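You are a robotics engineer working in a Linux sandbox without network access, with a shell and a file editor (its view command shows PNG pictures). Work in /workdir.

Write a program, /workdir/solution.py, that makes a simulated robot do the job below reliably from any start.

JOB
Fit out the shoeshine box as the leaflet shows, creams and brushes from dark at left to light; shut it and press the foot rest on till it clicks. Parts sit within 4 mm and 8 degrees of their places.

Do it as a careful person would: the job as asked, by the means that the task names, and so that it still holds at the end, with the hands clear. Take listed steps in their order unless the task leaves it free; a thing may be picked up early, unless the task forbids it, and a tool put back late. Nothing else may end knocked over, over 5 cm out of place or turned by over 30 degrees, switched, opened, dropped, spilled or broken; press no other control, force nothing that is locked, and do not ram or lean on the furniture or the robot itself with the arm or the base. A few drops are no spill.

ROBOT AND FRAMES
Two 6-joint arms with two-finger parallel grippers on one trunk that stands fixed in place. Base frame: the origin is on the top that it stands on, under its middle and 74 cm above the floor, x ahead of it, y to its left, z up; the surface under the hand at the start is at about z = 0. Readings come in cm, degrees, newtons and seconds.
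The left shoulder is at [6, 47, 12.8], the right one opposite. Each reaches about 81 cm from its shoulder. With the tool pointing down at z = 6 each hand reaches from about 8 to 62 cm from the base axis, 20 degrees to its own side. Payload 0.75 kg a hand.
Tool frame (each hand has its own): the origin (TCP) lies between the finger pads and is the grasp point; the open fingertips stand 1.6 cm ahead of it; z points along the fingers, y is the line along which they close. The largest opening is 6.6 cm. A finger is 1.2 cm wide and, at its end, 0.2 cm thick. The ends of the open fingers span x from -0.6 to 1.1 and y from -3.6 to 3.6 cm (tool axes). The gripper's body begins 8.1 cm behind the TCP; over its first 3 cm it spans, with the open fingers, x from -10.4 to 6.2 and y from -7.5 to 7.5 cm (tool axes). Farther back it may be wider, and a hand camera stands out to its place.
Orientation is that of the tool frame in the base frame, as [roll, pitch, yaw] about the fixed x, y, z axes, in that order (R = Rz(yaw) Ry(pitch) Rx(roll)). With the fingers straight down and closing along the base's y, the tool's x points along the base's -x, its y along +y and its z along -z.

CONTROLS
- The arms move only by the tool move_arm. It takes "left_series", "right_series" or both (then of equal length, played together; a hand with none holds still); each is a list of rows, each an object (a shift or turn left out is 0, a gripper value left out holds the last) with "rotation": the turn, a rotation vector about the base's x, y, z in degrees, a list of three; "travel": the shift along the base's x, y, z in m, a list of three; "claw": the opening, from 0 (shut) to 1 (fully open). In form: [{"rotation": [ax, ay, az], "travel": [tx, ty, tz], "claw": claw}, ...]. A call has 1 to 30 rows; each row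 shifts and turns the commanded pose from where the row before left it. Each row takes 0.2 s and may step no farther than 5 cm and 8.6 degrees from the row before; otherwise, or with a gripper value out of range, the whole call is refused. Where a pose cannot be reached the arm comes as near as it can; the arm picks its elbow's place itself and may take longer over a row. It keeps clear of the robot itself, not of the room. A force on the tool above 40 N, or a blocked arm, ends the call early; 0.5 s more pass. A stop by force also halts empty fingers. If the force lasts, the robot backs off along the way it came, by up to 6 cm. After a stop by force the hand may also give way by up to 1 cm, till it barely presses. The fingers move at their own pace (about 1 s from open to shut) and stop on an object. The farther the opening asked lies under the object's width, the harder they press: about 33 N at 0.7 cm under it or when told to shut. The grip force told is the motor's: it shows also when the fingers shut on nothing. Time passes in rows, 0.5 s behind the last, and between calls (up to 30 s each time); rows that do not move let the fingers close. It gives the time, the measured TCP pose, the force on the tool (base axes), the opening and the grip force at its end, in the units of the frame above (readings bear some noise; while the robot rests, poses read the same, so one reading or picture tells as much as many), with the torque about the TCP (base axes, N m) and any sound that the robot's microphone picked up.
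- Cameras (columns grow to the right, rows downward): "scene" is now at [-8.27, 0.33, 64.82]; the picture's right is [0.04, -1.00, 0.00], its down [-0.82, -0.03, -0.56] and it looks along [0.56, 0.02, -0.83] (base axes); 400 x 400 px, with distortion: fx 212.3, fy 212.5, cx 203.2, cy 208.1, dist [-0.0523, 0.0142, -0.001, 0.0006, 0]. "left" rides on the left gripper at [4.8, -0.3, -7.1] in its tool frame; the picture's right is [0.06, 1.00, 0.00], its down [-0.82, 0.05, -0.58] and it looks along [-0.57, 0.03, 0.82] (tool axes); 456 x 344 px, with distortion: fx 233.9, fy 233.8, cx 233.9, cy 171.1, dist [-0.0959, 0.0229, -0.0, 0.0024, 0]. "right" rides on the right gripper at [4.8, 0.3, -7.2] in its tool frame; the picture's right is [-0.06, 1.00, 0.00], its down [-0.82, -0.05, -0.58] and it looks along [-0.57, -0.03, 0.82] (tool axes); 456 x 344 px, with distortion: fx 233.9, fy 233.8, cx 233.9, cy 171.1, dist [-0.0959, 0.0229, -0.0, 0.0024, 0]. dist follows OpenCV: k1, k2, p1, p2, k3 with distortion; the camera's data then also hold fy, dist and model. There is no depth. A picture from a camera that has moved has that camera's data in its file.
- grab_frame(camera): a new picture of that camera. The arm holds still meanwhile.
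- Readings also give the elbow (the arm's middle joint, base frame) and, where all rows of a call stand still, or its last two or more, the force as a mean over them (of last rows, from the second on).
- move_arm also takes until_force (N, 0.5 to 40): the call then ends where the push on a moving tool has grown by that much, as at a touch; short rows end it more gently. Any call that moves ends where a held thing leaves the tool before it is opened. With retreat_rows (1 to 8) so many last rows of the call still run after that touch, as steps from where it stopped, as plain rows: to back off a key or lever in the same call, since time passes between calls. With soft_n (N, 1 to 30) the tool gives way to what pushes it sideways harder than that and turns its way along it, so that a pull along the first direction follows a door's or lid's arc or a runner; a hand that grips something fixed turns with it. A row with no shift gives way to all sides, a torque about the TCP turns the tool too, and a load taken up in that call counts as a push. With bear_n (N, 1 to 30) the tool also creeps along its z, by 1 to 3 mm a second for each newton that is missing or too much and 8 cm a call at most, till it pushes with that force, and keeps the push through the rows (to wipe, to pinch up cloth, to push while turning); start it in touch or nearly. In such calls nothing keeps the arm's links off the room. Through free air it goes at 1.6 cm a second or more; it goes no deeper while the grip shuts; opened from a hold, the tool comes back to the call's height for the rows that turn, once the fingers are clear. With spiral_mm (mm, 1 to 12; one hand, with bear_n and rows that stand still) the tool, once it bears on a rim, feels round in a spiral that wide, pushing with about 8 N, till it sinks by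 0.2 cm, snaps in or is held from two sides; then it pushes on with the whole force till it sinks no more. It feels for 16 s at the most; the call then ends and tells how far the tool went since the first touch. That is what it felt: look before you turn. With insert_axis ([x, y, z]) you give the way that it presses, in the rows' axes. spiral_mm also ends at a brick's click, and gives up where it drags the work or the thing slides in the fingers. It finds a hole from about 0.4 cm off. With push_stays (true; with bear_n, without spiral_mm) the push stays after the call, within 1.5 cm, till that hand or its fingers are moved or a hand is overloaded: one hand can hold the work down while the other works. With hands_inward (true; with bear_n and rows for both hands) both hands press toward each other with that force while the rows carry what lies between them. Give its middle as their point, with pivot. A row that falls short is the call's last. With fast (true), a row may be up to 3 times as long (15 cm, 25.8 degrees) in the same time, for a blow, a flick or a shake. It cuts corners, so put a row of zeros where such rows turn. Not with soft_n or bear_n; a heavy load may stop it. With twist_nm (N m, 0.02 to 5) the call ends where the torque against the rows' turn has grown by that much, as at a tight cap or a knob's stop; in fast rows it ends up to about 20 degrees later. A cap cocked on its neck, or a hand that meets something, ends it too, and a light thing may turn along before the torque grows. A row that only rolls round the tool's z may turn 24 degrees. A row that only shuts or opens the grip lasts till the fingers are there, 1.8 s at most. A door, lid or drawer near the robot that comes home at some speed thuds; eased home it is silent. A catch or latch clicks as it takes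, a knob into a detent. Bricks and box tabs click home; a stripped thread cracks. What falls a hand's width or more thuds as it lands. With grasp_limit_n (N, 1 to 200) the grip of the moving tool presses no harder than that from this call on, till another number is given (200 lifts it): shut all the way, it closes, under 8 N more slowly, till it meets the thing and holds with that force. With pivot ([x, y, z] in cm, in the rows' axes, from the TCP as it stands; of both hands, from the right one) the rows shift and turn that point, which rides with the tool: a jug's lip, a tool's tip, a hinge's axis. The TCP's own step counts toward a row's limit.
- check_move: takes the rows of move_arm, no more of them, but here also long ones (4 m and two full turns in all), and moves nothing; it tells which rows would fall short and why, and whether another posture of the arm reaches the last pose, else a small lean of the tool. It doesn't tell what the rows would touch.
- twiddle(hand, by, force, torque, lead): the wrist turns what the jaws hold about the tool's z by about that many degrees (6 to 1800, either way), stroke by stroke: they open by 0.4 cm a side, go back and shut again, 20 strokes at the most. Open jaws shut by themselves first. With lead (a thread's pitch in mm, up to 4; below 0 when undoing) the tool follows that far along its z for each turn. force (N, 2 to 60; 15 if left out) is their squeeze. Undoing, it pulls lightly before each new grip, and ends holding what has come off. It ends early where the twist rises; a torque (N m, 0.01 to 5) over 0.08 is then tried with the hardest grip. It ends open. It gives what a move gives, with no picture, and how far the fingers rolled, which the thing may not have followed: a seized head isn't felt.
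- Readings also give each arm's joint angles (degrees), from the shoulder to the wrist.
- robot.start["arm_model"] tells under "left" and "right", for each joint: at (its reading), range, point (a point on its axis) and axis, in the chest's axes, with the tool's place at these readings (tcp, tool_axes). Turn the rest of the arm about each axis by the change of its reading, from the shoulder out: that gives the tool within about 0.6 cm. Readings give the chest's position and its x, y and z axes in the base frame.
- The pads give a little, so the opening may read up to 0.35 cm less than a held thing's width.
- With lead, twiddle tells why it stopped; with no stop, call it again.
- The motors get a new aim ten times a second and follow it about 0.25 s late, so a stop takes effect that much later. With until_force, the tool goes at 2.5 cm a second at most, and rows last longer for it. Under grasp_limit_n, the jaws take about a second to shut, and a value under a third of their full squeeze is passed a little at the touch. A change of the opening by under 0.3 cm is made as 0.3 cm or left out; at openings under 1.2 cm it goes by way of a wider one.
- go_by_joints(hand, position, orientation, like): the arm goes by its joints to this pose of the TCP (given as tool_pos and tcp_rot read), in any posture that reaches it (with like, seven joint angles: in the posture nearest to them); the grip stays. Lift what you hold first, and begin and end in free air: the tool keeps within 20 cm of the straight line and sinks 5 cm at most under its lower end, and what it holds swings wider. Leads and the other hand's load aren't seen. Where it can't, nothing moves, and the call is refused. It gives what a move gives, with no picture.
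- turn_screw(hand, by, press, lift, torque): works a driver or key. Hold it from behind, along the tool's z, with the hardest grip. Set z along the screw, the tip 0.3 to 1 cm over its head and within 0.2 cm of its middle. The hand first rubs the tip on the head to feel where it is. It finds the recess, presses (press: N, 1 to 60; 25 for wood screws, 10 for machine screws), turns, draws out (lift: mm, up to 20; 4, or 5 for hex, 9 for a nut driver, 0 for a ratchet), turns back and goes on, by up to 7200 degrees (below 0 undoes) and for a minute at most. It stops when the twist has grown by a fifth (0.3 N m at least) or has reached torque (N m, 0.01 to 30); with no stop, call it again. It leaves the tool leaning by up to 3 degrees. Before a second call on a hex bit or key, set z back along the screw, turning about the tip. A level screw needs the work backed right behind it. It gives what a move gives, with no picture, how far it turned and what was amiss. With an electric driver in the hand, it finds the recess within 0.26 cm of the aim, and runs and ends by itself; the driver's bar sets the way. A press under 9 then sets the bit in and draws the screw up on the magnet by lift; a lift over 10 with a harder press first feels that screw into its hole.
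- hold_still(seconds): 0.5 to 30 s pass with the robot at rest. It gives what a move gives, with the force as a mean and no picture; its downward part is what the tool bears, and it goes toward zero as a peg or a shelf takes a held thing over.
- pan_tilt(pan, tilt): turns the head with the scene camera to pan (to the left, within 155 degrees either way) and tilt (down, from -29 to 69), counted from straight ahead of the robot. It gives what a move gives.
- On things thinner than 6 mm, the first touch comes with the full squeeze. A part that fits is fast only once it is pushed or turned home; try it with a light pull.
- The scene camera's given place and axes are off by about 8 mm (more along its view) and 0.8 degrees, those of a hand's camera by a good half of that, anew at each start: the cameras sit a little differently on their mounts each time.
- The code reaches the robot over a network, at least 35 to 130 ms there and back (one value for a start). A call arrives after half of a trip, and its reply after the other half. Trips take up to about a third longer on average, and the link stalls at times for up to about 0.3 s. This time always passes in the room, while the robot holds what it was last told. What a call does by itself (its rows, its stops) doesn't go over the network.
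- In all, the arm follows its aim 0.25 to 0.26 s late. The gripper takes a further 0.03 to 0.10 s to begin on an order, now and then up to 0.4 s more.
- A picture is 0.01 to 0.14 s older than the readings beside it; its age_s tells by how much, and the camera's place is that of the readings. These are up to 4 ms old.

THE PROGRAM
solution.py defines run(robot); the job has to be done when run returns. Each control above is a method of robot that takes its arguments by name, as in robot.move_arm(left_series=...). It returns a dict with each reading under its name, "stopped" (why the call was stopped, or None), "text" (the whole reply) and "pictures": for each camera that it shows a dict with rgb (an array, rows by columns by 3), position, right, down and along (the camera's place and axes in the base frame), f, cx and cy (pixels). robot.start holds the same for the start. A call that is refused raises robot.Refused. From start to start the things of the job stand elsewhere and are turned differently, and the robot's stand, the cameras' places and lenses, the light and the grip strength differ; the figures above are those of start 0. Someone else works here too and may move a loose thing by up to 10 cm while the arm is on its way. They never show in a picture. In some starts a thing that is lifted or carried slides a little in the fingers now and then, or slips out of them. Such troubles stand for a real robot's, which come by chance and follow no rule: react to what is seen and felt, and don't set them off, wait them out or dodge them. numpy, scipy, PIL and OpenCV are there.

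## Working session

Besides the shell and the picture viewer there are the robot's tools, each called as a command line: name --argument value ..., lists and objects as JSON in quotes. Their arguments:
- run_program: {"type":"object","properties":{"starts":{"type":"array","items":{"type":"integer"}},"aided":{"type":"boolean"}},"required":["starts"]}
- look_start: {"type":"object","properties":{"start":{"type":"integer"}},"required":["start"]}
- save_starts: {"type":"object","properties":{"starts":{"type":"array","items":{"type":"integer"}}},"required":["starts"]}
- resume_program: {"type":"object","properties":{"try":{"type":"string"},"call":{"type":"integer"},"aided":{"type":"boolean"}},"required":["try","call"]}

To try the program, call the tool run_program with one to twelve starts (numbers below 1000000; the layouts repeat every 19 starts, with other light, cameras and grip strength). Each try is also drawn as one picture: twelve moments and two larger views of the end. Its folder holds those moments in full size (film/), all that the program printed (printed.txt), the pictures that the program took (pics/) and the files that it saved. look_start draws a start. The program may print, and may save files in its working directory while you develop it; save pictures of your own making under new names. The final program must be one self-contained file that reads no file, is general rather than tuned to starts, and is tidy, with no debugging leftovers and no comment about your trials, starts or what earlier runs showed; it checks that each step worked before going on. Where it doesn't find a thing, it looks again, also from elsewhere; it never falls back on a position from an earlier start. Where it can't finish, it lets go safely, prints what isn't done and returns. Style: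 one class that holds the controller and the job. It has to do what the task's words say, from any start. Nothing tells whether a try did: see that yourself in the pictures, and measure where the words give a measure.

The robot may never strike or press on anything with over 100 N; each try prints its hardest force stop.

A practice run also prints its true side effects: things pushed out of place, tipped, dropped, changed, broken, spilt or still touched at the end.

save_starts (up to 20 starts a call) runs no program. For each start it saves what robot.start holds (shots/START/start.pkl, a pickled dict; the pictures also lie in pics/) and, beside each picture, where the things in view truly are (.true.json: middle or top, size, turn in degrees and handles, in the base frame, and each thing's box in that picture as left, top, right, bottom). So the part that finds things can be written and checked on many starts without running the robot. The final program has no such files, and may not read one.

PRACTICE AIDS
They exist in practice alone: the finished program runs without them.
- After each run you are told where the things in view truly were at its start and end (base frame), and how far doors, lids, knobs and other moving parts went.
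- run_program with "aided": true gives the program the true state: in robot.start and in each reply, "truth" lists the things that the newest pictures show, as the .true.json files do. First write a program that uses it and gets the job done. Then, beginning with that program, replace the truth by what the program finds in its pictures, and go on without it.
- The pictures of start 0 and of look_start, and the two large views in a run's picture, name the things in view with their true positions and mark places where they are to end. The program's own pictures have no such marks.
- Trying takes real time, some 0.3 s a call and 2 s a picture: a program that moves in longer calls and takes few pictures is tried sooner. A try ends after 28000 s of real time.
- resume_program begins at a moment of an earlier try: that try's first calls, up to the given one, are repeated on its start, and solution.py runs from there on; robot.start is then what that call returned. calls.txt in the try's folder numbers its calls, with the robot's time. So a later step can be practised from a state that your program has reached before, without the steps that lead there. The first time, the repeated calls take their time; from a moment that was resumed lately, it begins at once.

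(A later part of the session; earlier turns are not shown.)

run_program --starts '[67,70,74,75,76,77,78,79,80,81]' --aided true

```text
start 67: the program ran to its end; ended at 1237 s after 712 calls; force stops 0; side effects: none; picture: runs/027_start67/film.png
truly, at the start (base frame, cm): long divider middle [63.0, -1.0, 2.9], turned 90.0 degrees; short divider middle [39.0, 21.0, 2.9], turned 90.0 degrees; short divider middle [39.0, 26.0, 2.9], turned 90.0 degrees; short divider middle [39.0, 31.0, 2.9], turned 90.0 degrees; black shoe cream middle [49.0, 30.5, 3.5], turned 90.0 degrees; brown shoe cream middle [49.0, 38.5, 3.5], turned 90.0 degrees; white shoe cream middle [49.0, 22.5, 3.5], turned 90.0 degrees; black shine brush middle [63.2, 37.5, 2.6], turned 90.0 degrees; cream shine brush middle [56.0, 37.5, 2.6], turned 90.0 degrees; round dauber middle [56.5, 21.0, 5.5], turned 90.0 degrees; round dauber middle [56.5, 27.0, 5.5], turned 90.0 degrees; shoe horn middle [39.0, 39.0, 6.2], turned 90.0 degrees; shoeshine lid middle [50.5, -29.8, 3.7], turned 180.0 degrees; foot rest middle [63.3, 23.1, 2.3], turned 90.0 degrees; shoeshine box leaflet middle [18.6, 2.8, 13.3], turned 88.0 degrees; shoeshine box middle [47.0, -0.2, 4.6], turned 90.0 degrees
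truly, at the end (base frame, cm): round dauber middle [43.8, 14.4, 6.3], turned 57.0 degrees; round dauber middle [50.3, 14.4, 6.3], turned 11.0 degrees; shoe horn middle [47.1, -15.3, 7.0], turned 91.0 degrees; shoeshine lid middle [47.0, -0.6, 10.4], turned 90.0 degrees; foot rest middle [47.0, -0.4, 13.5], turned 90.0 degrees; yellow t-shirt middle [32.6, -56.4, 3.2], its own corners (two of the hem, then the upper outer ends) [[41.4, -55.6, 0.2], [34.1, -56.9, 0.1], [28.1, -46.6, 0.1], [38.5, -64.0, 0.1]], the middle of its top edge [23.9, -54.1, 0.2], 22% lying open
Setback: not where it was: white cream
Done. The worst offsets seen: 1.9 mm aside (black brush), 1.1 mm high (long divider), 1.5 degrees (black brush)

start 70: the program ran to its end; ended at 1625 s after 908 calls; force stops 0; side effects: none; picture: runs/027_start70/film.png
truly, at the start (base frame, cm): long divider middle [63.0, -1.0, 2.9], turned 90.0 degrees; short divider middle [39.0, 21.0, 2.9], turned 90.0 degrees; short divider middle [39.0, 26.0, 2.9], turned 90.0 degrees; short divider middle [39.0, 31.0, 2.9], turned 90.0 degrees; black shoe cream middle [49.0, 30.5, 3.5], turned 90.0 degrees; brown shoe cream middle [49.0, 38.5, 3.5], turned 90.0 degrees; white shoe cream middle [49.0, 22.5, 3.5], turned 90.0 degrees; black shine brush middle [63.2, 37.5, 2.6], turned 90.0 degrees; cream shine brush middle [56.0, 37.5, 2.6], turned 90.0 degrees; round dauber middle [56.5, 21.0, 5.5], turned 90.0 degrees; round dauber middle [56.5, 27.0, 5.5], turned 90.0 degrees; shoe horn middle [39.0, 39.0, 6.2], turned 90.0 degrees; shoeshine lid middle [50.5, -29.8, 3.7], turned 180.0 degrees; foot rest middle [63.3, 23.1, 2.3], turned 90.0 degrees; shoeshine box middle [47.0,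 -0.2, 4.6], turned 90.0 degrees; shoeshine box leaflet middle [18.8, 13.2, 13.3], turned 86.0 degrees
truly, at the end (base frame, cm): round dauber middle [43.7, 14.4, 6.3], turned -5.0 degrees; round dauber middle [50.1, 14.4, 6.3], turned -71.0 degrees; shoe horn middle [46.9, -15.2, 7.0], turned 90.0 degrees; shoeshine lid middle [47.0, -0.6, 10.4], turned 90.0 degrees; foot rest middle [47.0, -0.4, 13.5], turned 90.0 degrees; yellow t-shirt middle [32.6, -56.4, 3.2], its own corners (two of the hem, then the upper outer ends) [[41.4, -55.6, 0.2], [34.1, -56.9, 0.1], [28.1, -46.6, 0.1], [38.5, -64.0, 0.1]], the middle of its top edge [23.9, -54.1, 0.2], 22% lying open
Setback: the fingers missed the black cream
Setback: the fingers missed the black cream
Setback: the fingers missed the black cream
Setback: the fingers missed the black cream
Setback: the fingers missed the black cream
Setback: the fingers missed the black cream
Setback: the black brush has slipped out of the fingers
Done. The worst offsets seen: 2.0 mm aside (cream brush), 1.4 mm high (long divider), 1.4 degrees (short divider)

start 74: the program ran to its end; ended at 1287 s after 729 calls; force stops 0; side effects: none; picture: runs/027_start74/film.png
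truly, at the start (base frame, cm): long divider middle [63.0, -1.0, 2.9], turned 90.0 degrees; short divider middle [39.0, 21.0, 2.9], turned 90.0 degrees; short divider middle [39.0, 26.0, 2.9], turned 90.0 degrees; short divider middle [39.0, 31.0, 2.9], turned 90.0 degrees; black shoe cream middle [49.0, 30.5, 3.5], turned 90.0 degrees; brown shoe cream middle [49.0, 38.5, 3.5], turned 90.0 degrees; white shoe cream middle [49.0, 22.5, 3.5], turned 90.0 degrees; black shine brush middle [63.2, 37.5, 2.6], turned 90.0 degrees; cream shine brush middle [56.0, 37.5, 2.6], turned 90.0 degrees; round dauber middle [56.5, 21.0, 5.5], turned 90.0 degrees; round dauber middle [56.5, 27.0, 5.5], turned 90.0 degrees; shoe horn middle [39.0, 39.0, 6.2], turned 90.0 degrees; shoeshine lid middle [50.5, -29.8, 3.7], turned 180.0 degrees; foot rest middle [63.3, 23.1, 2.3], turned 90.0 degrees; shoeshine box leaflet middle [19.0, -3.5, 13.3], turned 89.0 degrees; shoeshine box middle [47.0, -0.2, 4.6], turned 90.0 degrees
truly, at the end (base frame, cm): round dauber middle [43.8, 14.4, 6.3], turned 41.0 degrees; round dauber middle [50.2, 14.4, 6.3], turned -2.0 degrees; shoe horn middle [47.1, -15.2, 7.0], turned 90.0 degrees; shoeshine lid middle [47.0, -0.5, 10.4], turned 90.0 degrees; foot rest middle [47.0, -0.4, 13.5], turned 91.0 degrees; yellow t-shirt middle [32.6, -56.4, 3.2], its own corners (two of the hem, then the upper outer ends) [[41.4, -55.6, 0.2], [34.1, -56.9, 0.1], [28.1, -46.6, 0.1], [38.5, -64.0, 0.1]], the middle of its top edge [23.9, -54.1, 0.2], 22% lying open
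Setback: the fingers do not get around the long divider
Done. The worst offsets seen: 1.6 mm aside (short divider), 3.7 mm high (short divider), 1.9 degrees (short divider)

start 75: the program ran to its end; ended at 1208 s after 722 calls; force stops 0; side effects: none; picture: runs/027_start75/film.png
truly, at the start (base frame, cm): long divider middle [63.0, -1.0, 2.9], turned 90.0 degrees; short divider middle [39.0, 21.0, 2.9], turned 90.0 degrees; short divider middle [39.0, 26.0, 2.9], turned 90.0 degrees; short divider middle [39.0, 31.0, 2.9], turned 90.0 degrees; black shoe cream middle [49.0, 30.5, 3.5], turned 90.0 degrees; brown shoe cream middle [49.0, 38.5, 3.5], turned 90.0 degrees; white shoe cream middle [49.0, 22.5, 3.5], turned 90.0 degrees; black shine brush middle [63.2, 37.5, 2.6], turned 90.0 degrees; cream shine brush middle [56.0, 37.5, 2.6], turned 90.0 degrees; round dauber middle [56.5, 21.0, 5.5], turned 90.0 degrees; round dauber middle [56.5, 27.0, 5.5], turned 90.0 degrees; shoe horn middle [39.0, 39.0, 6.2], turned 90.0 degrees; shoeshine lid middle [50.5, -29.8, 3.7], turned 180.0 degrees; foot rest middle [63.3, 23.1, 2.3], turned 90.0 degrees; shoeshine box leaflet middle [19.8, 6.4, 13.3], turned 89.0 degrees; shoeshine box middle [47.0, -0.2, 4.6], turned 90.0 degrees
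truly, at the end (base frame, cm): round dauber middle [43.8, 14.4, 6.3], turned 76.0 degrees; round dauber middle [50.1, 14.4, 6.3], turned 46.0 degrees; shoe horn middle [47.0, -15.3, 7.0], turned 90.0 degrees; shoeshine lid middle [46.9, -0.6, 10.4], turned 90.0 degrees; foot rest middle [46.9, -0.4, 13.5], turned 90.0 degrees; yellow t-shirt middle [32.6, -56.4, 3.2], its own corners (two of the hem, then the upper outer ends) [[41.4, -55.6, 0.2], [34.1, -56.9, 0.1], [28.1, -46.6, 0.1], [38.5, -64.0, 0.1]], the middle of its top edge [23.9, -54.1, 0.2], 22% lying open
Done. The worst offsets seen: 2.3 mm aside (cream brush), 0.9 mm high (short divider), 1.5 degrees (cream brush)

start 76: the program ran to its end; ended at 1153 s after 552 calls; force stops 0; side effects: none; picture: runs/027_start76/film.png
truly, at the start (base frame, cm): long divider middle [63.0, -1.0, 2.9], turned 90.0 degrees; short divider middle [39.0, 21.0, 2.9], turned 90.0 degrees; short divider middle [39.0, 26.0, 2.9], turned 90.0 degrees; short divider middle [39.0, 31.0, 2.9], turned 90.0 degrees; black shoe cream middle [49.0, 30.5, 3.5], turned 90.0 degrees; brown shoe cream middle [49.0, 38.5, 3.5], turned 90.0 degrees; white shoe cream middle [49.0, 22.5, 3.5], turned 90.0 degrees; black shine brush middle [63.2, 37.5, 2.6], turned 90.0 degrees; cream shine brush middle [56.0, 37.5, 2.6], turned 90.0 degrees; round dauber middle [56.5, 21.0, 5.5], turned 90.0 degrees; round dauber middle [56.5, 27.0, 5.5], turned 90.0 degrees; shoe horn middle [39.0, 39.0, 6.2], turned 90.0 degrees; shoeshine lid middle [50.5, -29.8, 3.7], turned 180.0 degrees; foot rest middle [63.3, 23.1, 2.3], turned 90.0 degrees; shoeshine box leaflet middle [19.7, 5.7, 13.3], turned 84.0 degrees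; shoeshine box middle [47.0, -0.2, 4.6], turned 90.0 degrees
truly, at the end (base frame, cm): long divider middle [48.7, 1.0, 2.7], turned 94.0 degrees; short divider middle [42.0, -3.6, 3.7], turned 94.0 degrees; short divider middle [42.7, 3.6, 2.0], turned -74.0 degrees; short divider middle [42.1, 4.4, 4.3], turned 96.0 degrees; black shoe cream middle [49.0, 30.5, 3.5], turned 90.0 degrees; brown shoe cream middle [49.0, 38.5, 3.5], turned 90.0 degrees; white shoe cream middle [49.0, 22.5, 3.5], turned 90.0 degrees; black shine brush middle [63.2, 37.5, 2.6], turned 90.0 degrees; cream shine brush middle [56.0, 37.5, 2.6], turned 90.0 degrees; round dauber middle [56.5, 21.0, 5.5], turned 90.0 degrees; round dauber middle [56.5, 27.0, 5.5], turned 90.0 degrees; shoe horn middle [39.0, 39.0, 6.2], turned 90.0 degrees; shoeshine lid middle [50.5, -29.8, 3.7], turned 180.0 degrees; foot rest middle [63.3, 23.1, 2.3], turned 90.0 degrees; yellow t-shirt middle [32.6, -56.4, 3.2], its own corners (two of the hem, then the upper outer ends) [[41.4, -55.6, 0.2], [34.1, -56.9, 0.1], [28.1, -46.6, 0.1], [38.5, -64.0, 0.1]], the middle of its top edge [23.9, -54.1, 0.2], 22% lying open
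Setback: not where it was: box
Setback: the short divider does not sit right
Setback: the short divider does not sit right
Setback: no way to get the short divider to its place
Setback: no way to get the short divider to its place
Setback: no way to get the short divider to its place
Setback: no way to get the short divider to its place
Setback: no way to get the short divider to its place
Setback: no way to get the short divider to its place
Setback: no way to get the short divider to its place
Setback: no way to get the short divider to its place
Setback: no way to get the short divider to its place
Not done: the short divider is not in its place.
Not done: the black cream is not in its place.
Not done: the brown cream is not in its place.
Not done: the white cream is not in its place.
Not done: the black brush is not in its place.
Not done: the cream brush is not in its place.
Not done: the lid is not in its place.
Not done: the foot rest is not in its place.
Not done: the dauber is not in its place.
Not done: the dauber is not in its place.
Not done: the shoe horn is not in its place.

start 77: the program ran to its end; ended at 1415 s after 792 calls; force stops 0; side effects: none; picture: runs/027_start77/film.png
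truly, at the start (base frame, cm): long divider middle [63.0, -1.0, 2.9], turned 90.0 degrees; short divider middle [39.0, 21.0, 2.9], turned 90.0 degrees; short divider middle [39.0, 26.0, 2.9], turned 90.0 degrees; short divider middle [39.0, 31.0, 2.9], turned 90.0 degrees; black shoe cream middle [49.0, 30.5, 3.5], turned 90.0 degrees; brown shoe cream middle [49.0, 38.5, 3.5], turned 90.0 degrees; white shoe cream middle [49.0, 22.5, 3.5], turned 90.0 degrees; black shine brush middle [63.2, 37.5, 2.6], turned 90.0 degrees; cream shine brush middle [56.0, 37.5, 2.6], turned 90.0 degrees; round dauber middle [56.5, 21.0, 5.5], turned 90.0 degrees; round dauber middle [56.5, 27.0, 5.5], turned 90.0 degrees; shoe horn middle [39.0, 39.0, 6.2], turned 90.0 degrees; shoeshine lid middle [50.5, -29.8, 3.7], turned 180.0 degrees; foot rest middle [63.3, 23.1, 2.3], turned 90.0 degrees; shoeshine box middle [47.0, -0.2, 4.6], turned 90.0 degrees; shoeshine box leaflet middle [19.6, 9.7, 13.3], turned 87.0 degrees
truly, at the end (base frame, cm): round dauber middle [43.7, 14.8, 6.3], turned 77.0 degrees; round dauber middle [50.2, 14.7, 6.3], turned 42.0 degrees; shoe horn middle [46.4, -15.1, 7.0], turned 89.0 degrees; shoeshine lid middle [46.6, -0.2, 10.4], turned 89.0 degrees; foot rest middle [46.6, 0.0, 13.5], turned 89.0 degrees; yellow t-shirt middle [32.6, -56.4, 3.2], its own corners (two of the hem, then the upper outer ends) [[41.4, -55.6, 0.2], [34.1, -56.9, 0.1], [28.1, -46.6, 0.1], [38.5, -64.0, 0.1]], the middle of its top edge [23.9, -54.1, 0.2], 22% lying open
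Setback: the cream brush is not to be made out in the fingers
Setback: the cream brush is not to be made out in the fingers
Done. The worst offsets seen: 2.8 mm aside (white cream), 0.9 mm high (dauber), 1.2 degrees (shoe horn)

start 78: the program ran to its end; ended at 1207 s after 681 calls; force stops 0; side effects: none; picture: runs/027_start78/film.png
truly, at the start (base frame, cm): long divider middle [63.0, -1.0, 2.9], turned 90.0 degrees; short divider middle [39.0, 21.0, 2.9], turned 90.0 degrees; short divider middle [39.0, 26.0, 2.9], turned 90.0 degrees; short divider middle [39.0, 31.0, 2.9], turned 90.0 degrees; black shoe cream middle [49.0, 30.5, 3.5], turned 90.0 degrees; brown shoe cream middle [49.0, 38.5, 3.5], turned 90.0 degrees; white shoe cream middle [49.0, 22.5, 3.5], turned 90.0 degrees; black shine brush middle [63.2, 37.5, 2.6], turned 90.0 degrees; cream shine brush middle [56.0, 37.5, 2.6], turned 90.0 degrees; round dauber middle [56.5, 21.0, 5.5], turned 90.0 degrees; round dauber middle [56.5, 27.0, 5.5], turned 90.0 degrees; shoe horn middle [39.0, 39.0, 6.2], turned 90.0 degrees; shoeshine lid middle [50.5, -29.8, 3.7], turned 180.0 degrees; foot rest middle [63.3, 23.1, 2.3], turned 90.0 degrees; shoeshine box leaflet middle [20.1, -6.0, 13.3], turned 96.0 degrees; shoeshine box middle [47.0, -0.2, 4.6], turned 90.0 degrees
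truly, at the end (base frame, cm): round dauber middle [43.9, 14.4, 6.3], turned 47.0 degrees; round dauber middle [50.2, 14.4, 6.3], turned -11.0 degrees; shoe horn middle [46.9, -15.4, 7.0], turned 91.0 degrees; shoeshine lid middle [47.1, -0.6, 10.4], turned 90.0 degrees; foot rest middle [47.1, -0.4, 13.5], turned 90.0 degrees; yellow t-shirt middle [32.6, -56.4, 3.2], its own corners (two of the hem, then the upper outer ends) [[41.4, -55.6, 0.2], [34.1, -56.9, 0.1], [28.1, -46.6, 0.1], [38.5, -64.0, 0.1]], the middle of its top edge [23.9, -54.1, 0.2], 22% lying open
Setback: not where it was: black cream
Done. The worst offsets seen: 3.8 mm aside (cream brush), 2.6 mm high (dauber), 2.6 degrees (short divider)

start 79: the program ran to its end; ended at 1233 s after 713 calls; force stops 0; side effects: none; picture: runs/027_start79/film.png
truly, at the start (base frame, cm): long divider middle [63.0, -1.0, 2.9], turned 90.0 degrees; short divider middle [39.0, 21.0, 2.9], turned 90.0 degrees; short divider middle [39.0, 26.0, 2.9], turned 90.0 degrees; short divider middle [39.0, 31.0, 2.9], turned 90.0 degrees; black shoe cream middle [49.0, 30.5, 3.5], turned 90.0 degrees; brown shoe cream middle [49.0, 38.5, 3.5], turned 90.0 degrees; white shoe cream middle [49.0, 22.5, 3.5], turned 90.0 degrees; black shine brush middle [63.2, 37.5, 2.6], turned 90.0 degrees; cream shine brush middle [56.0, 37.5, 2.6], turned 90.0 degrees; round dauber middle [56.5, 21.0, 5.5], turned 90.0 degrees; round dauber middle [56.5, 27.0, 5.5], turned 90.0 degrees; shoe horn middle [39.0, 39.0, 6.2], turned 90.0 degrees; shoeshine lid middle [50.5, -29.8, 3.7], turned 180.0 degrees; foot rest middle [63.3, 23.1, 2.3], turned 90.0 degrees; shoeshine box middle [47.0, -0.2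, 4.6], turned 90.0 degrees; shoeshine box leaflet middle [19.4, 11.5, 13.3], turned 94.0 degrees
truly, at the end (base frame, cm): round dauber middle [43.8, 14.3, 6.3], turned 7.0 degrees; round dauber middle [50.2, 14.4, 6.3], turned 13.0 degrees; shoe horn middle [46.9, -15.3, 7.0], turned 91.0 degrees; shoeshine lid middle [47.0, -0.6, 10.4], turned 90.0 degrees; foot rest middle [47.0, -0.4, 13.5], turned 90.0 degrees; yellow t-shirt middle [32.6, -56.4, 3.2], its own corners (two of the hem, then the upper outer ends) [[41.4, -55.6, 0.2], [34.1, -56.9, 0.1], [28.1, -46.6, 0.1], [38.5, -64.0, 0.1]], the middle of its top edge [23.9, -54.1, 0.2], 22% lying open
Done. The worst offsets seen: 2.0 mm aside (black brush), 1.8 mm high (dauber), 1.1 degrees (dauber)

start 80: the program ran to its end; ended at 1297 s after 732 calls; force stops 0; side effects: none; picture: runs/027_start80/film.png
truly, at the start (base frame, cm): long divider middle [63.0, -1.0, 2.9], turned 90.0 degrees; short divider middle [39.0, 21.0, 2.9], turned 90.0 degrees; short divider middle [39.0, 26.0, 2.9], turned 90.0 degrees; short divider middle [39.0, 31.0, 2.9], turned 90.0 degrees; black shoe cream middle [49.0, 30.5, 3.5], turned 90.0 degrees; brown shoe cream middle [49.0, 38.5, 3.5], turned 90.0 degrees; white shoe cream middle [49.0, 22.5, 3.5], turned 90.0 degrees; black shine brush middle [63.2, 37.5, 2.6], turned 90.0 degrees; cream shine brush middle [56.0, 37.5, 2.6], turned 90.0 degrees; round dauber middle [56.5, 21.0, 5.5], turned 90.0 degrees; round dauber middle [56.5, 27.0, 5.5], turned 90.0 degrees; shoe horn middle [39.0, 39.0, 6.2], turned 90.0 degrees; shoeshine lid middle [50.5, -29.8, 3.7], turned 180.0 degrees; foot rest middle [63.3, 23.1, 2.3], turned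 90.0 degrees; shoeshine box middle [47.0, -0.2, 4.6], turned 90.0 degrees; shoeshine box leaflet middle [18.6, 9.5, 13.3], turned 91.0 degrees
truly, at the end (base frame, cm): round dauber middle [43.7, 14.4, 6.3], turned 102.0 degrees; round dauber middle [50.1, 14.4, 6.3], turned 79.0 degrees; shoe horn middle [47.1, -15.2, 7.0], turned 90.0 degrees; shoeshine lid middle [47.0, -0.6, 10.4], turned 90.0 degrees; foot rest middle [47.0, -0.4, 13.5], turned 90.0 degrees; yellow t-shirt middle [32.6, -56.4, 3.2], its own corners (two of the hem, then the upper outer ends) [[41.4, -55.6, 0.2], [34.1, -56.9, 0.1], [28.1, -46.6, 0.1], [38.5, -64.0, 0.1]], the middle of its top edge [23.9, -54.1, 0.2], 22% lying open
Setback: not where it was: brown cream
Setback: the cream brush has slipped out of the fingers
Done. The worst offsets seen: 1.8 mm aside (dauber), 2.3 mm high (dauber), 1.0 degrees (dauber)

start 81: the program ran to its end; ended at 5983 s after 1662 calls; force stops 0; side effects: none; picture: runs/027_start81/film.png
truly, at the start (base frame, cm): long divider middle [63.0, -1.0, 2.9], turned 90.0 degrees; short divider middle [39.0, 21.0, 2.9], turned 90.0 degrees; short divider middle [39.0, 26.0, 2.9], turned 90.0 degrees; short divider middle [39.0, 31.0, 2.9], turned 90.0 degrees; black shoe cream middle [49.0, 30.5, 3.5], turned 90.0 degrees; brown shoe cream middle [49.0, 38.5, 3.5], turned 90.0 degrees; white shoe cream middle [49.0, 22.5, 3.5], turned 90.0 degrees; black shine brush middle [63.2, 37.5, 2.6], turned 90.0 degrees; cream shine brush middle [56.0, 37.5, 2.6], turned 90.0 degrees; round dauber middle [56.5, 21.0, 5.5], turned 90.0 degrees; round dauber middle [56.5, 27.0, 5.5], turned 90.0 degrees; shoe horn middle [39.0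, 39.0, 6.2], turned 90.0 degrees; shoeshine lid middle [50.5, -29.8, 3.7], turned 180.0 degrees; foot rest middle [63.3, 23.2, 2.3], turned 90.0 degrees; shoeshine box leaflet middle [20.6, 4.3, 13.3], turned 86.0 degrees; shoeshine box middle [47.0, -0.2, 4.6], turned 90.0 degrees
truly, at the end (base frame, cm): long divider middle [47.0, -0.6, 3.7], turned 90.0 degrees; black shoe cream middle [43.0, -8.5, 4.3], turned 163.0 degrees; brown shoe cream middle [43.1, -0.5, 4.3], turned 70.0 degrees; white shoe cream middle [43.2, 7.5, 4.3], turned -141.0 degrees; black shine brush middle [50.8, -6.6, 3.4], turned 90.0 degrees; cream shine brush middle [51.0, 5.8, 3.4], turned 90.0 degrees; round dauber middle [56.5, 21.0, 5.5], turned 90.0 degrees; round dauber middle [56.5, 27.0, 5.5], turned 90.0 degrees; shoe horn middle [39.0, 39.0, 6.2], turned 90.0 degrees; shoeshine lid middle [41.4, -28.7, 5.2], turned 87.0 degrees; foot rest middle [63.3, 23.1, 2.3], turned 90.0 degrees; yellow t-shirt middle [32.6, -56.4, 3.2], its own corners (two of the hem, then the upper outer ends) [[41.5, -55.6, 0.2], [34.1, -56.9, 0.1], [28.2, -46.6, 0.1], [38.5, -64.0, 0.1]], the middle of its top edge [23.9, -54.1, 0.2], 22% lying open
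Setback: not found: lid
Setback: not found: lid
Setback: no free way for the right arm
Setback: not found: lid
Setback: not found: lid
Setback: no way to get the lid to its place
Setback: not found: lid
Setback: not found: lid
Setback: not found: lid
Not done: the lid is not in its place.
Not done: the foot rest is not in its place.
Not done: the dauber is not in its place.
Not done: the dauber is not in its place.
Not done: the shoe horn is not in its place.
```

```bash
cd /workdir; awk '/^STEP 9/{f=1} f' runs/027_start81/dev.txt | cut -c1-230 | head -70
```

```text
STEP 9 lid call 496 clock 859.5 cpu 61
 plan right 0.00 p[ 50.6 -29.8   4.8] z[ 0.5   0.   -0.87] cam[-0.9 -0.  -0.5] [ 26.  17. 109. -27.  29.  47.]
  look 500 scene box 0.71 | None None bad: []
  look 501 right box 0.74 | q 0.63 [ 50.86 -29.9    0.9   -0.03  -0.09  89.97] bad: []
  look 503 right box 0.81 | q 0.59 [ 50.91 -29.94   0.92  -0.08  -0.08  89.99] bad: []
  shut 507 right 3.96
 holds 507 right width 3.96 miss [ 0.11  0.05 -0.06 -0.34  0.15 -0.64]
  look 509 right box None | q 0.77 [ 50.49 -30.18   3.52  -0.45   0.71  89.65] bad: []
 forget 511 lid [ 41.7 -28.9   2.4  -0.4  -0.8  -2.2]
RECOVER 513
  look 515 scene box 0.69 | None None bad: []
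  look 518 right box 0.47 | None None bad: ['board']
  look 520 right box 0.57 | None None bad: []
  look 522 right box 0.51 | None None bad: ['board']
  look 525 right box 0.51 | None None bad: ['board']
  look 528 right box 0.50 | None None bad: []
  look 531 left box 0.79 | None None bad: []
  look 534 right box 0.65 | None None bad: []
  hint [ 41.7 -28.4   3.7]
  look 536 right box 0.46 | None None bad: []
  hint [ 41.5 -28.3   3.7]
  look 538 right box 0.62 | None None bad: ['board']
  hint [ 41.5 -28.3   3.7]
  look 540 right box 0.49 | None None bad: ['board']
  hint [ 41.5 -28.3   3.7]
  look 542 right box None | None None bad: ['board']
  look 545 left box 0.66 | None None bad: []
  look 547 left box 0.71 | None None bad: []
  look 550 right box 0.63 | None None bad: []
  look 553 left box 0.78 | None None bad: []
  look 555 left box 0.69 | None None bad: []
  look 558 right box 0.38 | None None bad: ['board']
  look 560 right box 0.56 | None None bad: []
  look 563 left box 0.82 | None None bad: []
  look 565 left box None | None None bad: []
  look 568 right box None | None None bad: []
  look 570 right box 0.57 | None None bad: []
  look 573 left box 0.72 | None None bad: []
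  look 575 left box None | None None bad: []
  look 578 right box 0.61 | None None bad: []
  look 580 right box 0.71 | None None bad: []
  look 582 right box 0.00 | None None bad: ['board', 'box']
  look 584 right box None | None None bad: []
  hint [ 37.5 -34.1  13.8]
  look 586 right box 0.51 | None None bad: []
  hint [ 41.7 -25.8   3.6]
  look 588 right box 0.51 | None None bad: ['board']
  look 590 right box 0.59 | None None bad: ['board']
  look 593 left box 0.82 | None None bad: []
  look 596 right box 0.49 | None None bad: []
  hint [ 41.5 -28.9   3.7]
  look 598 right box 0.52 | None None bad: []
  hint [ 41.5 -28.8   3.7]
  look 600 right box 0.50 | None None bad: ['board']
  look 603 left box 0.68 | None None bad: []
  look 605 left box 0.85 | None None bad: []
  look 608 right box 0.62 | None None bad: []
  look 611 left box 0.75 | None None bad: []
  look 613 left box 0.65 | None None bad: []
  look 616 right box 0.40 | None None bad: ['board']
  look 618 right box 0.58 | None None bad: ['board']
  look 621 left box 0.77 | None None bad: []
  look 623 left box None | None None bad: []
  look 626 right box None | None None bad: []
  look 628 right box 0.58 | None None bad: []
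  look 631 left box 0.74 | None None bad: []
  look 633 left box None | None None bad: []
  look 636 right box 0.64 | None None bad: ['board']
  hint [ 41.1 -27.6   3.7]
  look 638 right box 0.34 | None None bad: ['board']
```

View /workdir/runs/027_start81/film.png

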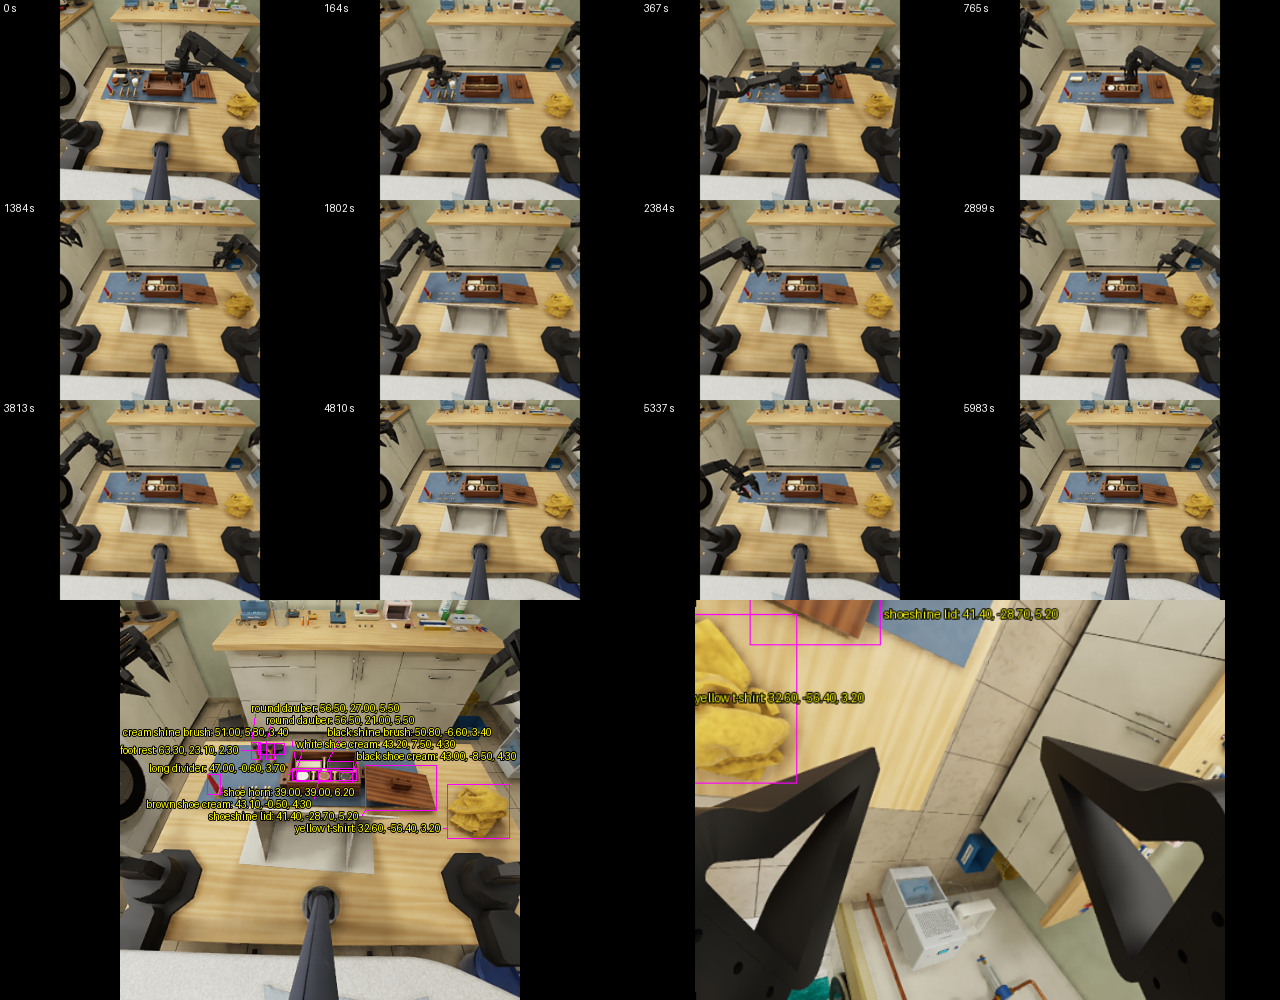

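```bash
cd /workdir && awk '/^STEP 0/{f=1} f' runs/027_start76/dev.txt | cut -c1-210 | head -150
```

```text
STEP 0 long divider call 69 clock 221.0 cpu 59
 plan right 5.21 p[63.3 -9.7  4.5] z[ 0.09  0.86 -0.5 ] cam[-0.1 -0.5 -0.9] [ 20.  65.  36.  62.  62. -87.]
  look 73 scene box 0.63 | None None bad: []
  look 74 right box 0.66 | q 0.53 [63.45 -1.37  0.89  0.14  0.02 -0.52] bad: []
  look 76 right box 0.84 | q 0.63 [63.42 -1.38  0.88  0.25 -0.1  -0.37] bad: []
  shut 78 right 0.55
 holds 78 right width 0.55 miss [ 0.07 -0.01 -0.11 -4.35 -0.08 -2.44]
  look 80 right box 0.82 | q 0.89 [63.48 -1.32  3.09  0.04  0.87 -4.16] bad: []
 way 0.86 p[-0.  -8.1  3.6] z[ 0.    0.87 -0.5 ] cam[-0.  -0.5 -0.9] -> p[0.  6.5 3.2] z[ 0.   -0.34 -0.94] cam[ 0.   0.9 -0.3] at [42.  1. 15.  4. -9.  7.]
  look 82 right box 0.51 | q 0.72 [42.14  1.32 15.24  3.95 -9.86  7.07] bad: ['board']
 plan left 0.86 p[40.8  7.6 18.7] z[ 0.2  -0.26 -0.94] cam[-0.1  1.  -0.3] [-48.  20.  72.  -2.  68.  37.]
  look 85 left box 0.51 | q 0.61 [42.25  1.71 15.59  5.37 -9.73  7.29] bad: ['lid']
  wide 87 left lid q0.68 leap 10.8 [ 2.8  -0.1  -0.11  0.08 -0.23  1.01]
  look 87 left box 0.46 | q 0.58 [42.3   2.01 15.58  5.53 -9.86  7.45] bad: []
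  shut 89 left 0.49
 holds 89 left width 0.49 miss [ 0.14 -0.02  0.05  0.05 -0.31 -0.36]
  look 92 right box 0.48 | q 0.36 [42.1   2.04 15.33  4.18 -9.74  4.63] bad: []
 put left [0.  0.  0.1 0.  0.  0. ] p[47.4  6.4  5.1] z[ 0.02 -0.31 -0.95] cam[-0.   0.9 -0.3] [-40.  42.  62. -15.  65.  52.]
  look 97 right box 0.54 | q 0.52 [ 0.09 -0.18  8.63 -0.71  0.38 15.59] bad: ['lid']
  look 98 left box 0.42 | q 0.00 [ 0.17 -0.19  8.62 -0.65  0.38 15.61] bad: ['long divider']
    glide 99 [ 0.24  0.13  5.47 -0.37 -0.2  15.3 ] F [1.9, -1.6, 2.1] 0.49
    glide 100 [-0.02  0.16  5.44  0.19  0.33  0.23] F [-5.5, 5.3, 0.0] 0.49
  look 101 right box 0.57 | q 0.58 [ 0.05  0.21  5.57 -0.16  0.1   0.75] bad: ['lid']
  look 102 left box 0.42 | q 0.00 [ 0.05  0.15  5.55 -0.03 -0.    0.69] bad: ['long divider']
    glide 103 [ 0.53  0.25  5.29 -0.13 -0.26  0.44] F [-6.6, 8.0, 0.4] 0.49
    nudge 104 [ 0.79  0.26  5.16 -0.11 -0.84  0.6 ] F [0.2, 5.3, 3.5] 0.49
    wiggle 105 [ 0.54  0.32  3.75  0.1  -1.    0.27] F [0.8, 4.0, 0.1] 0.49
  look 106 right box 0.54 | q 0.54 [ 0.53  0.27  4.34 -5.3  -0.99  0.14] bad: ['lid']
  wide 107 left box q0.62 leap 2.5 [-0.02  1.19  0.03  0.08  0.07  0.43]
  look 107 left box 0.62 | q 0.00 [ 0.5  -0.94  4.33 -5.24 -1.14 -0.33] bad: ['long divider']
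    wiggle 108 [ 0.47 -0.96  4.44 -6.8  -2.69 -0.42] F [6.5, -2.6, 2.6] 0.49
  look 109 right box 0.42 | q 0.55 [ 0.47 -0.5   4.3  -5.73 -2.6   0.06] bad: ['lid']
  look 110 left box 0.58 | q 0.00 [ 0.49 -0.67  4.35 -5.59 -2.77 -0.04] bad: ['long divider']
    wiggle 111 [-0.1  -0.3   4.31 -5.68 -2.08  0.31] F [5.0, -1.8, 2.6] 0.49
  look 112 right box 0.53 | q 0.51 [ 0.37  0.2   4.3  -6.08 -2.17 -0.81] bad: ['lid']
  wide 113 left box q0.63 leap 1.1 [0.01 0.9  0.01 0.02 0.05 0.38]
  look 113 left box 0.63 | q 0.00 [ 0.33 -0.74  4.31 -6.01 -2.28 -1.15] bad: ['long divider']
    wiggle 114 [-0.21 -0.38  3.9  -5.91 -2.09 -1.03] F [7.0, -4.3, 2.8] 0.49
    wiggle 115 [-0.37 -0.23  3.72 -5.96 -1.99 -0.05] F [0.2, -0.2, -0.1] 0.49
  look 116 right box 0.00 | q 0.46 [-0.4  -0.09  3.45 -3.89 -1.88 -0.1 ] bad: ['box', 'lid']
  wide 117 left box q0.62 leap 1.9 [-0.63  0.47 -0.06  0.12  0.1   1.54]
  look 117 left box 0.62 | q 0.00 [ 0.17 -0.61  3.45 -3.76 -1.98 -1.63] bad: ['long divider']
    wiggle 118 [-0.15 -0.13  2.91 -3.5  -1.62  0.02] F [2.1, -0.6, 0.7] 0.49
  look 119 right box 0.54 | q 0.46 [ 0.19  0.45  2.67 -1.23 -1.35 -1.54] bad: ['lid']
  wide 120 left box q0.66 leap 1.7 [-0.06  0.79 -0.05  0.15  0.12 -0.01]
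  wide 120 left lid q0.57 leap 1.3 [ 0.75  0.37 -0.07  0.03 -0.04  0.27]
  look 120 left box 0.66 | q 0.00 [ 0.25 -0.38  2.66 -1.07 -1.58 -1.52] bad: ['long divider']
  felt True h 2.90 box [45.86  1.76  4.74]
  look 123 right box 0.57 | q 0.77 [ 0.09  0.01  0.09  0.29 -0.97  0.27] bad: []
  look 124 left box 0.47 | q 0.69 [ 0.09  0.03  0.05  0.25 -0.61  0.16] bad: []
  sits True 0.19 [ 0.09  0.03  0.05  0.25 -0.61  0.16]
STEP 1 short divider call 124 clock 303.8 cpu 66
 plan left 8.00 p[42.2 21.7  4.8] z[ 0.  0. -1.] cam[-1. -0. -0.] [-35.  23.  93.   0.  64. -36.]
  look 127 scene box 0.70 | None None bad: []
  look 128 left box 0.75 | q 0.76 [39.27 21.65  0.95  0.04 -0.06 90.7 ] bad: []
  look 130 left box 0.85 | q 0.82 [39.29 21.66  0.95  0.04 -0.06 90.45] bad: []
  shut 135 left 0.49
 holds 135 left width 0.49 miss [ 0.05 -0.   -0.08  0.31 -0.48 -0.48]
  look 137 left box 0.91 | q 0.00 [39.42 22.11  4.06  1.68 -0.23 89.83] bad: ['short divider']
  look 140 right box 0.53 | q 0.52 [39.33 22.07  9.18  2.11  0.06 89.9 ] bad: ['board']
  look 141 left box 0.80 | q 0.00 [39.33 22.05  9.19  2.02 -0.15 89.8 ] bad: ['short divider']
 way 5.57 p[ 0.  -3.1  3.9] z[-0.  0. -1.] cam[-0.  1.  0.] -> p[0.  1.  2.5] z[ 0.   -0.98 -0.17] cam[ 0.   0.2 -1. ] at [ 39.   7.  15.  -4.  24. 173.]
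  wide 144 left box q0.60 leap 3.8 [ 1.63  0.55 -0.02  0.09 -0.04 -0.66]
  wide 144 left short divider q0.64 leap 1.5 [ 1.09 -0.    0.01  0.01 -0.13 -0.2 ]
  look 144 left box 0.60 | q 0.00 [ 38.96   6.63  15.28  -4.    25.2  172.85] bad: ['board', 'short divider', 'short divider']
  wide 146 right brown cream q0.77 leap 3.4 [-1.57 -0.14  0.09 -0.03  0.    0.  ]
  wide 146 right black cream q0.76 leap 2.7 [-0.15  1.38  0.06 -0.07 -0.13 -0.1 ]
 adopt 146 right white cream [  49.9   23.8    1.    -0.     0.  -134.5] q0.58 g3.4 sh0.91 sc39
  look 146 right box 0.57 | q 0.43 [ 38.86   6.62  15.66  -3.26  28.79 172.65] bad: ['cream brush', 'white cream']
  wide 147 left short divider q0.64 leap 0.7 [ 0.72 -0.    0.   -0.02 -0.13  0.3 ]
  look 147 left box 0.59 | q 0.00 [ 38.83   6.59  15.65  -3.41  28.78 172.63] bad: ['board', 'short divider']
 plan right 5.57 p[38.7  6.5 18.4] z[ 0.09  0.87 -0.48] cam[ 0.  -0.5 -0.9] [ 50.  27.  81.  64.  33. -81.]
 adopt 150 right foot rest [63.8 23.9  0.9 -0.  -0.   0.1] q0.61 g2.4 sh0.78 sc42
  look 150 right box 0.50 | q 0.65 [ 38.72   6.5   15.64  -3.38  28.38 172.38] bad: ['black brush', 'foot rest']
  wide 152 right black brush q0.60 leap 0.5 [ 0.52  0.26  0.02  0.06 -0.04 -0.2 ]
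  look 152 right box 0.52 | q 0.70 [ 38.62   6.45  15.61  -3.48  28.33 172.32] bad: []
  shut 157 right 0.49
 holds 157 right width 0.49 miss [ 0.14  0.04 -0.12 -0.31  0.49 -0.73]
  look 160 left box 0.61 | q 0.35 [ 38.52   6.4   15.54  -2.4   28.53 172.05] bad: ['board']
 way 3.18 p[0.  0.9 2.7] z[ 0.   -0.99 -0.17] cam[-0.   0.2 -1. ] -> p[ 0.  -3.6  1.5] z[0.   0.98 0.17] cam[ 0.  -0.2  1. ] at [ 41.  -7.  15.   5. -39. 171.]
  look 163 right box None | q None [ 41.29  -7.36  15.61   4.11 -39.35 171.84] bad: []
  look 166 left box 0.52 | q 0.58 [ 41.24  -7.17  15.41   4.57 -41.41 171.29] bad: []
  look 167 right box None | q None [ 41.28  -7.23  15.35   4.52 -41.4  171.25] bad: []
 plan left 3.18 p[41.6 -4.7 18.3] z[-0.07 -0.95 -0.29] cam[ 0.  -0.3  1. ] [-41.  33.  78. -85.  50. -81.]
  wide 171 left lid q0.60 leap 4.6 [ 0.19 -1.5   0.19 -0.16  0.13 -0.04]
  look 171 left box 0.56 | q 0.44 [ 41.37  -7.29  15.32   4.98 -41.43 170.87] bad: ['board']
  look 173 left box 0.61 | q 0.39 [ 41.37  -7.3   15.27   5.11 -41.49 170.82] bad: ['board']
  shut 175 left 0.49
 holds 175 left width 0.49 miss [ 0.02  0.03  0.11  0.38  0.2  -0.05]
  look 178 right box None | q 0.85 [ 41.36  -7.43  15.28   5.2  -41.53 170.04] bad: []
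 way 0.44 p[-0.  -3.7  1.4] z[-0.01  0.98  0.18] cam[ 0.  -0.2  1. ] -> p[ 0.  -0.2  3.1] z[ 0.   -0.17 -0.98] cam[ 0.   1.  -0.2] at [ 48.  -7.  15.   5. -39. 171.]
  look 182 left box None | q None [ 47.87  -7.45  14.82   4.52 -38.13 171.  ] bad: ['board', 'long divider']
  wide 185 right lid q0.75 leap 1.5 [-0.16  1.03 -0.01  0.03  0.01 -1.08]
  look 185 right box 0.56 | q 0.66 [ 47.95  -7.5   15.12   3.88 -37.41 171.74] bad: []
  look 186 left box None | q None [ 47.82  -7.53  15.19   3.34 -37.04 171.85] bad: ['board']
 plan right 0.44 p[47.9 -8.7 18.1] z[-0.01  0.56 -0.83] cam[-0.1 -0.8 -0.6] [ 33.  30.  63.  31.  70. -59.]
  look 189 right box 0.53 | q 0.51 [ 48.    -7.66  15.19   3.84 -37.06 172.32] bad: []
  look 191 right box 0.53 | q 0.66 [ 48.    -7.76  15.2    4.53 -37.22 172.02] bad: []
  shut 194 right 0.49
 holds 194 right width 0.49 miss [-0.11  0.02  0.04  0.05  0.11 -0.09]
  look 197 left box 0.67 | q None [ 47.93  -7.6   14.86   4.98 -36.94 172.16] bad: ['board']
 put right [0.  0.  0.1 0.  0.  0. ] p[42.8 -2.9  4.8] z[ 0.17  0.02 -0.99] cam[-1.  -0.1 -0.2] [53. 45. 55. -7. 73. 50.]
 adopt 202 left box [49.9 -1.6  0.8  0.1  0.7 94.7] q0.43 g0.9 sh0.66 sc50
  look 202 left box 0.00 | q 0.52 [43.12 -2.64 10.61  1.63  0.84 94.92] bad: ['box', 'lid', 'long divider']
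  look 203 right box 0.00 | q 0.33 [43.19 -2.81 10.62  1.55  1.08 94.7 ] bad: ['box']
## Setback: not where it was: box
   at check_scene < line_up < deliver < do_step < work
RECOVER 203
 adopt 206 scene box [45.7  1.   0.8  0.5  0.3  5. ] q0.69 g1.6 sh0.97 sc58
  look 206 scene box 0.00 | None None bad: ['box', 'long divider']
  look 208 left box 0.72 | q 0.72 [  4.   -3.9  -0.8   0.    0.  -90. ] bad: []
STEP 1 short divider call 208 clock 454.2 cpu 80
 put right [0.  0.  0.1 0.  0.  0. ] p[42.3 -3.2  4.9] z[ 0.2   0.02 -0.98] cam[-1.  -0.1 -0.2] [53. 43. 59. -9. 70. 51.]
  look 212 left box 0.55 | q 0.68 [-0.32 -1.31  8.52 -0.44  0.65  0.06] bad: []
  look 213 right box 0.63 | q 0.00 [-0.46 -1.31  8.44 -0.43  0.84  0.24] bad: ['short divider']
    glide 214 [ 0.1  -0.83  7.89  0.08  0.15  0.18] F [4.4, 4.3, 0.4] 0.49
    glide 215 [ 0.06 -0.64  5.22  0.48  0.16 -0.13] F [4.6, 6.8, 0.4] 0.49
    glide 216 [-0.15 -0.25  5.69 -0.21  0.05 -0.03] F [5.0, 5.6, 0.3] 0.49
  look 217 left box 0.56 | q 0.67 [-0.16 -0.19  5.63 -0.62  0.1   0.  ] bad: []
  look 218 right box 0.60 | q 0.42 [-0.17 -0.22  5.64 -0.79  0.31 -0.11] bad: []
    glide 219 [ 0.05 -0.07  5.27 -0.32 -0.42 -0.08] F [1.4, 0.8, 1.8] 0.49
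    nudge 220 [ 0.11 -0.07  4.88 -0.42 -0.62  0.03] F [1.3, 1.6, 1.2] 0.49
    wiggle 221 [-0.09 -0.09  3.95 -0.63 -0.52  0.07] F [2.3, 1.7, 0.2] 0.49
  look 222 left box 0.68 | q 0.72 [-0.55 -0.01  3.89 -0.26 -0.52  0.16] bad: []
  look 223 right box 0.52 | q 0.50 [-0.62 -0.08  3.87 -0.7  -0.49  0.01] bad: []
    wiggle 224 [-0.47 -0.08  2.68 -0.37 -0.11 -0.18] F [1.6, -1.3, -2.1] 0.49
  look 225 left box 0.69 | q 0.75 [-0.49 -0.01  2.61 -0.07 -0.11 -0.12] bad: []
  look 226 right box 0.53 | q 0.50 [-0.48 -0.06  2.65 -0.86 -0.14 -0.15] bad: []
    wiggle 227 [-0.46 -0.1   1.64 -0.67  0.16 -0.09] F [-1.8, -6.3, -1.5] 0.49
    wiggle 228 [-0.46 -0.17  0.91 -0.78  0.26 -0.33] F [-2.1, -8.8, 0.0] 0.49
    wiggle 229 [-0.24 -0.29  0.05 -0.68  0.47 -0.28] F [0.2, -5.5, -0.5] 0.49
  felt True h 0.09 box [45.63  1.56  4.45]
  look 232 left box 0.69 | q 0.83 [-0.08 -0.03  0.12  0.52  1.13  0.36] bad: []
  wide 233 right box q0.67 leap 3.0 [-0.04 -0.61 -0.13 -0.09 -0.16  0.02]
  look 233 right box 0.67 | q 0.74 [-0.04 -0.04  0.16  0.44  1.32  0.58] bad: []
  sits True 0.32 [-0.04 -0.04  0.16  0.44  1.32  0.58]
STEP 2 short divider call 233 clock 498.3 cpu 81
 plan left 0.09 p[39.5 27.   4.1] z[ 0.17 -0.   -0.98] cam[-1.   0.  -0.2] [-34.  11. 114.   8.  47. -38.]
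  look 237 scene box 0.70 | None None bad: []
  wide 238 left box q0.82 leap 1.3 [-0.79 -0.44 -0.01 -0.12  0.03 -0.38]
  wide 238 left dauber q0.61 leap 1.8 [-1.21 -0.03  0.02 -0.06  0.01 -0.21]
  wide 238 left white cream q0.72 leap 1.0 [ 0.83  0.37 -0.   -0.03  0.04 -0.34]
  wide 238 left black cream q0.84 leap 1.6 [ 0.67 -0.9   0.02  0.07 -0.01 -0.88]
  wide 238 left short divider q0.64 leap 1.2 [-0.8   0.48  0.    0.08 -0.19  0.6 ]
 adopt 238 left short divider [38.7 26.2  0.9  0.1 -0.  88.9] q0.54 g2.0 sh1.00 sc32
  look 238 left box 0.82 | q 0.00 [38.7  26.22  0.94  0.06 -0.03 88.93] bad: ['short divider']
  wide 240 left foot rest q0.83 leap 1.3 [-0.21 -1.01 -0.    0.02 -0.01 -0.19]
  look 240 left box 0.74 | q 0.51 [38.7  26.21  0.94  0.19 -0.16 88.79] bad: []
  shut 242 left 0.49
 holds 242 left width 0.49 miss [-0.09 -0.02  0.03 -0.27  0.1   0.26]
```

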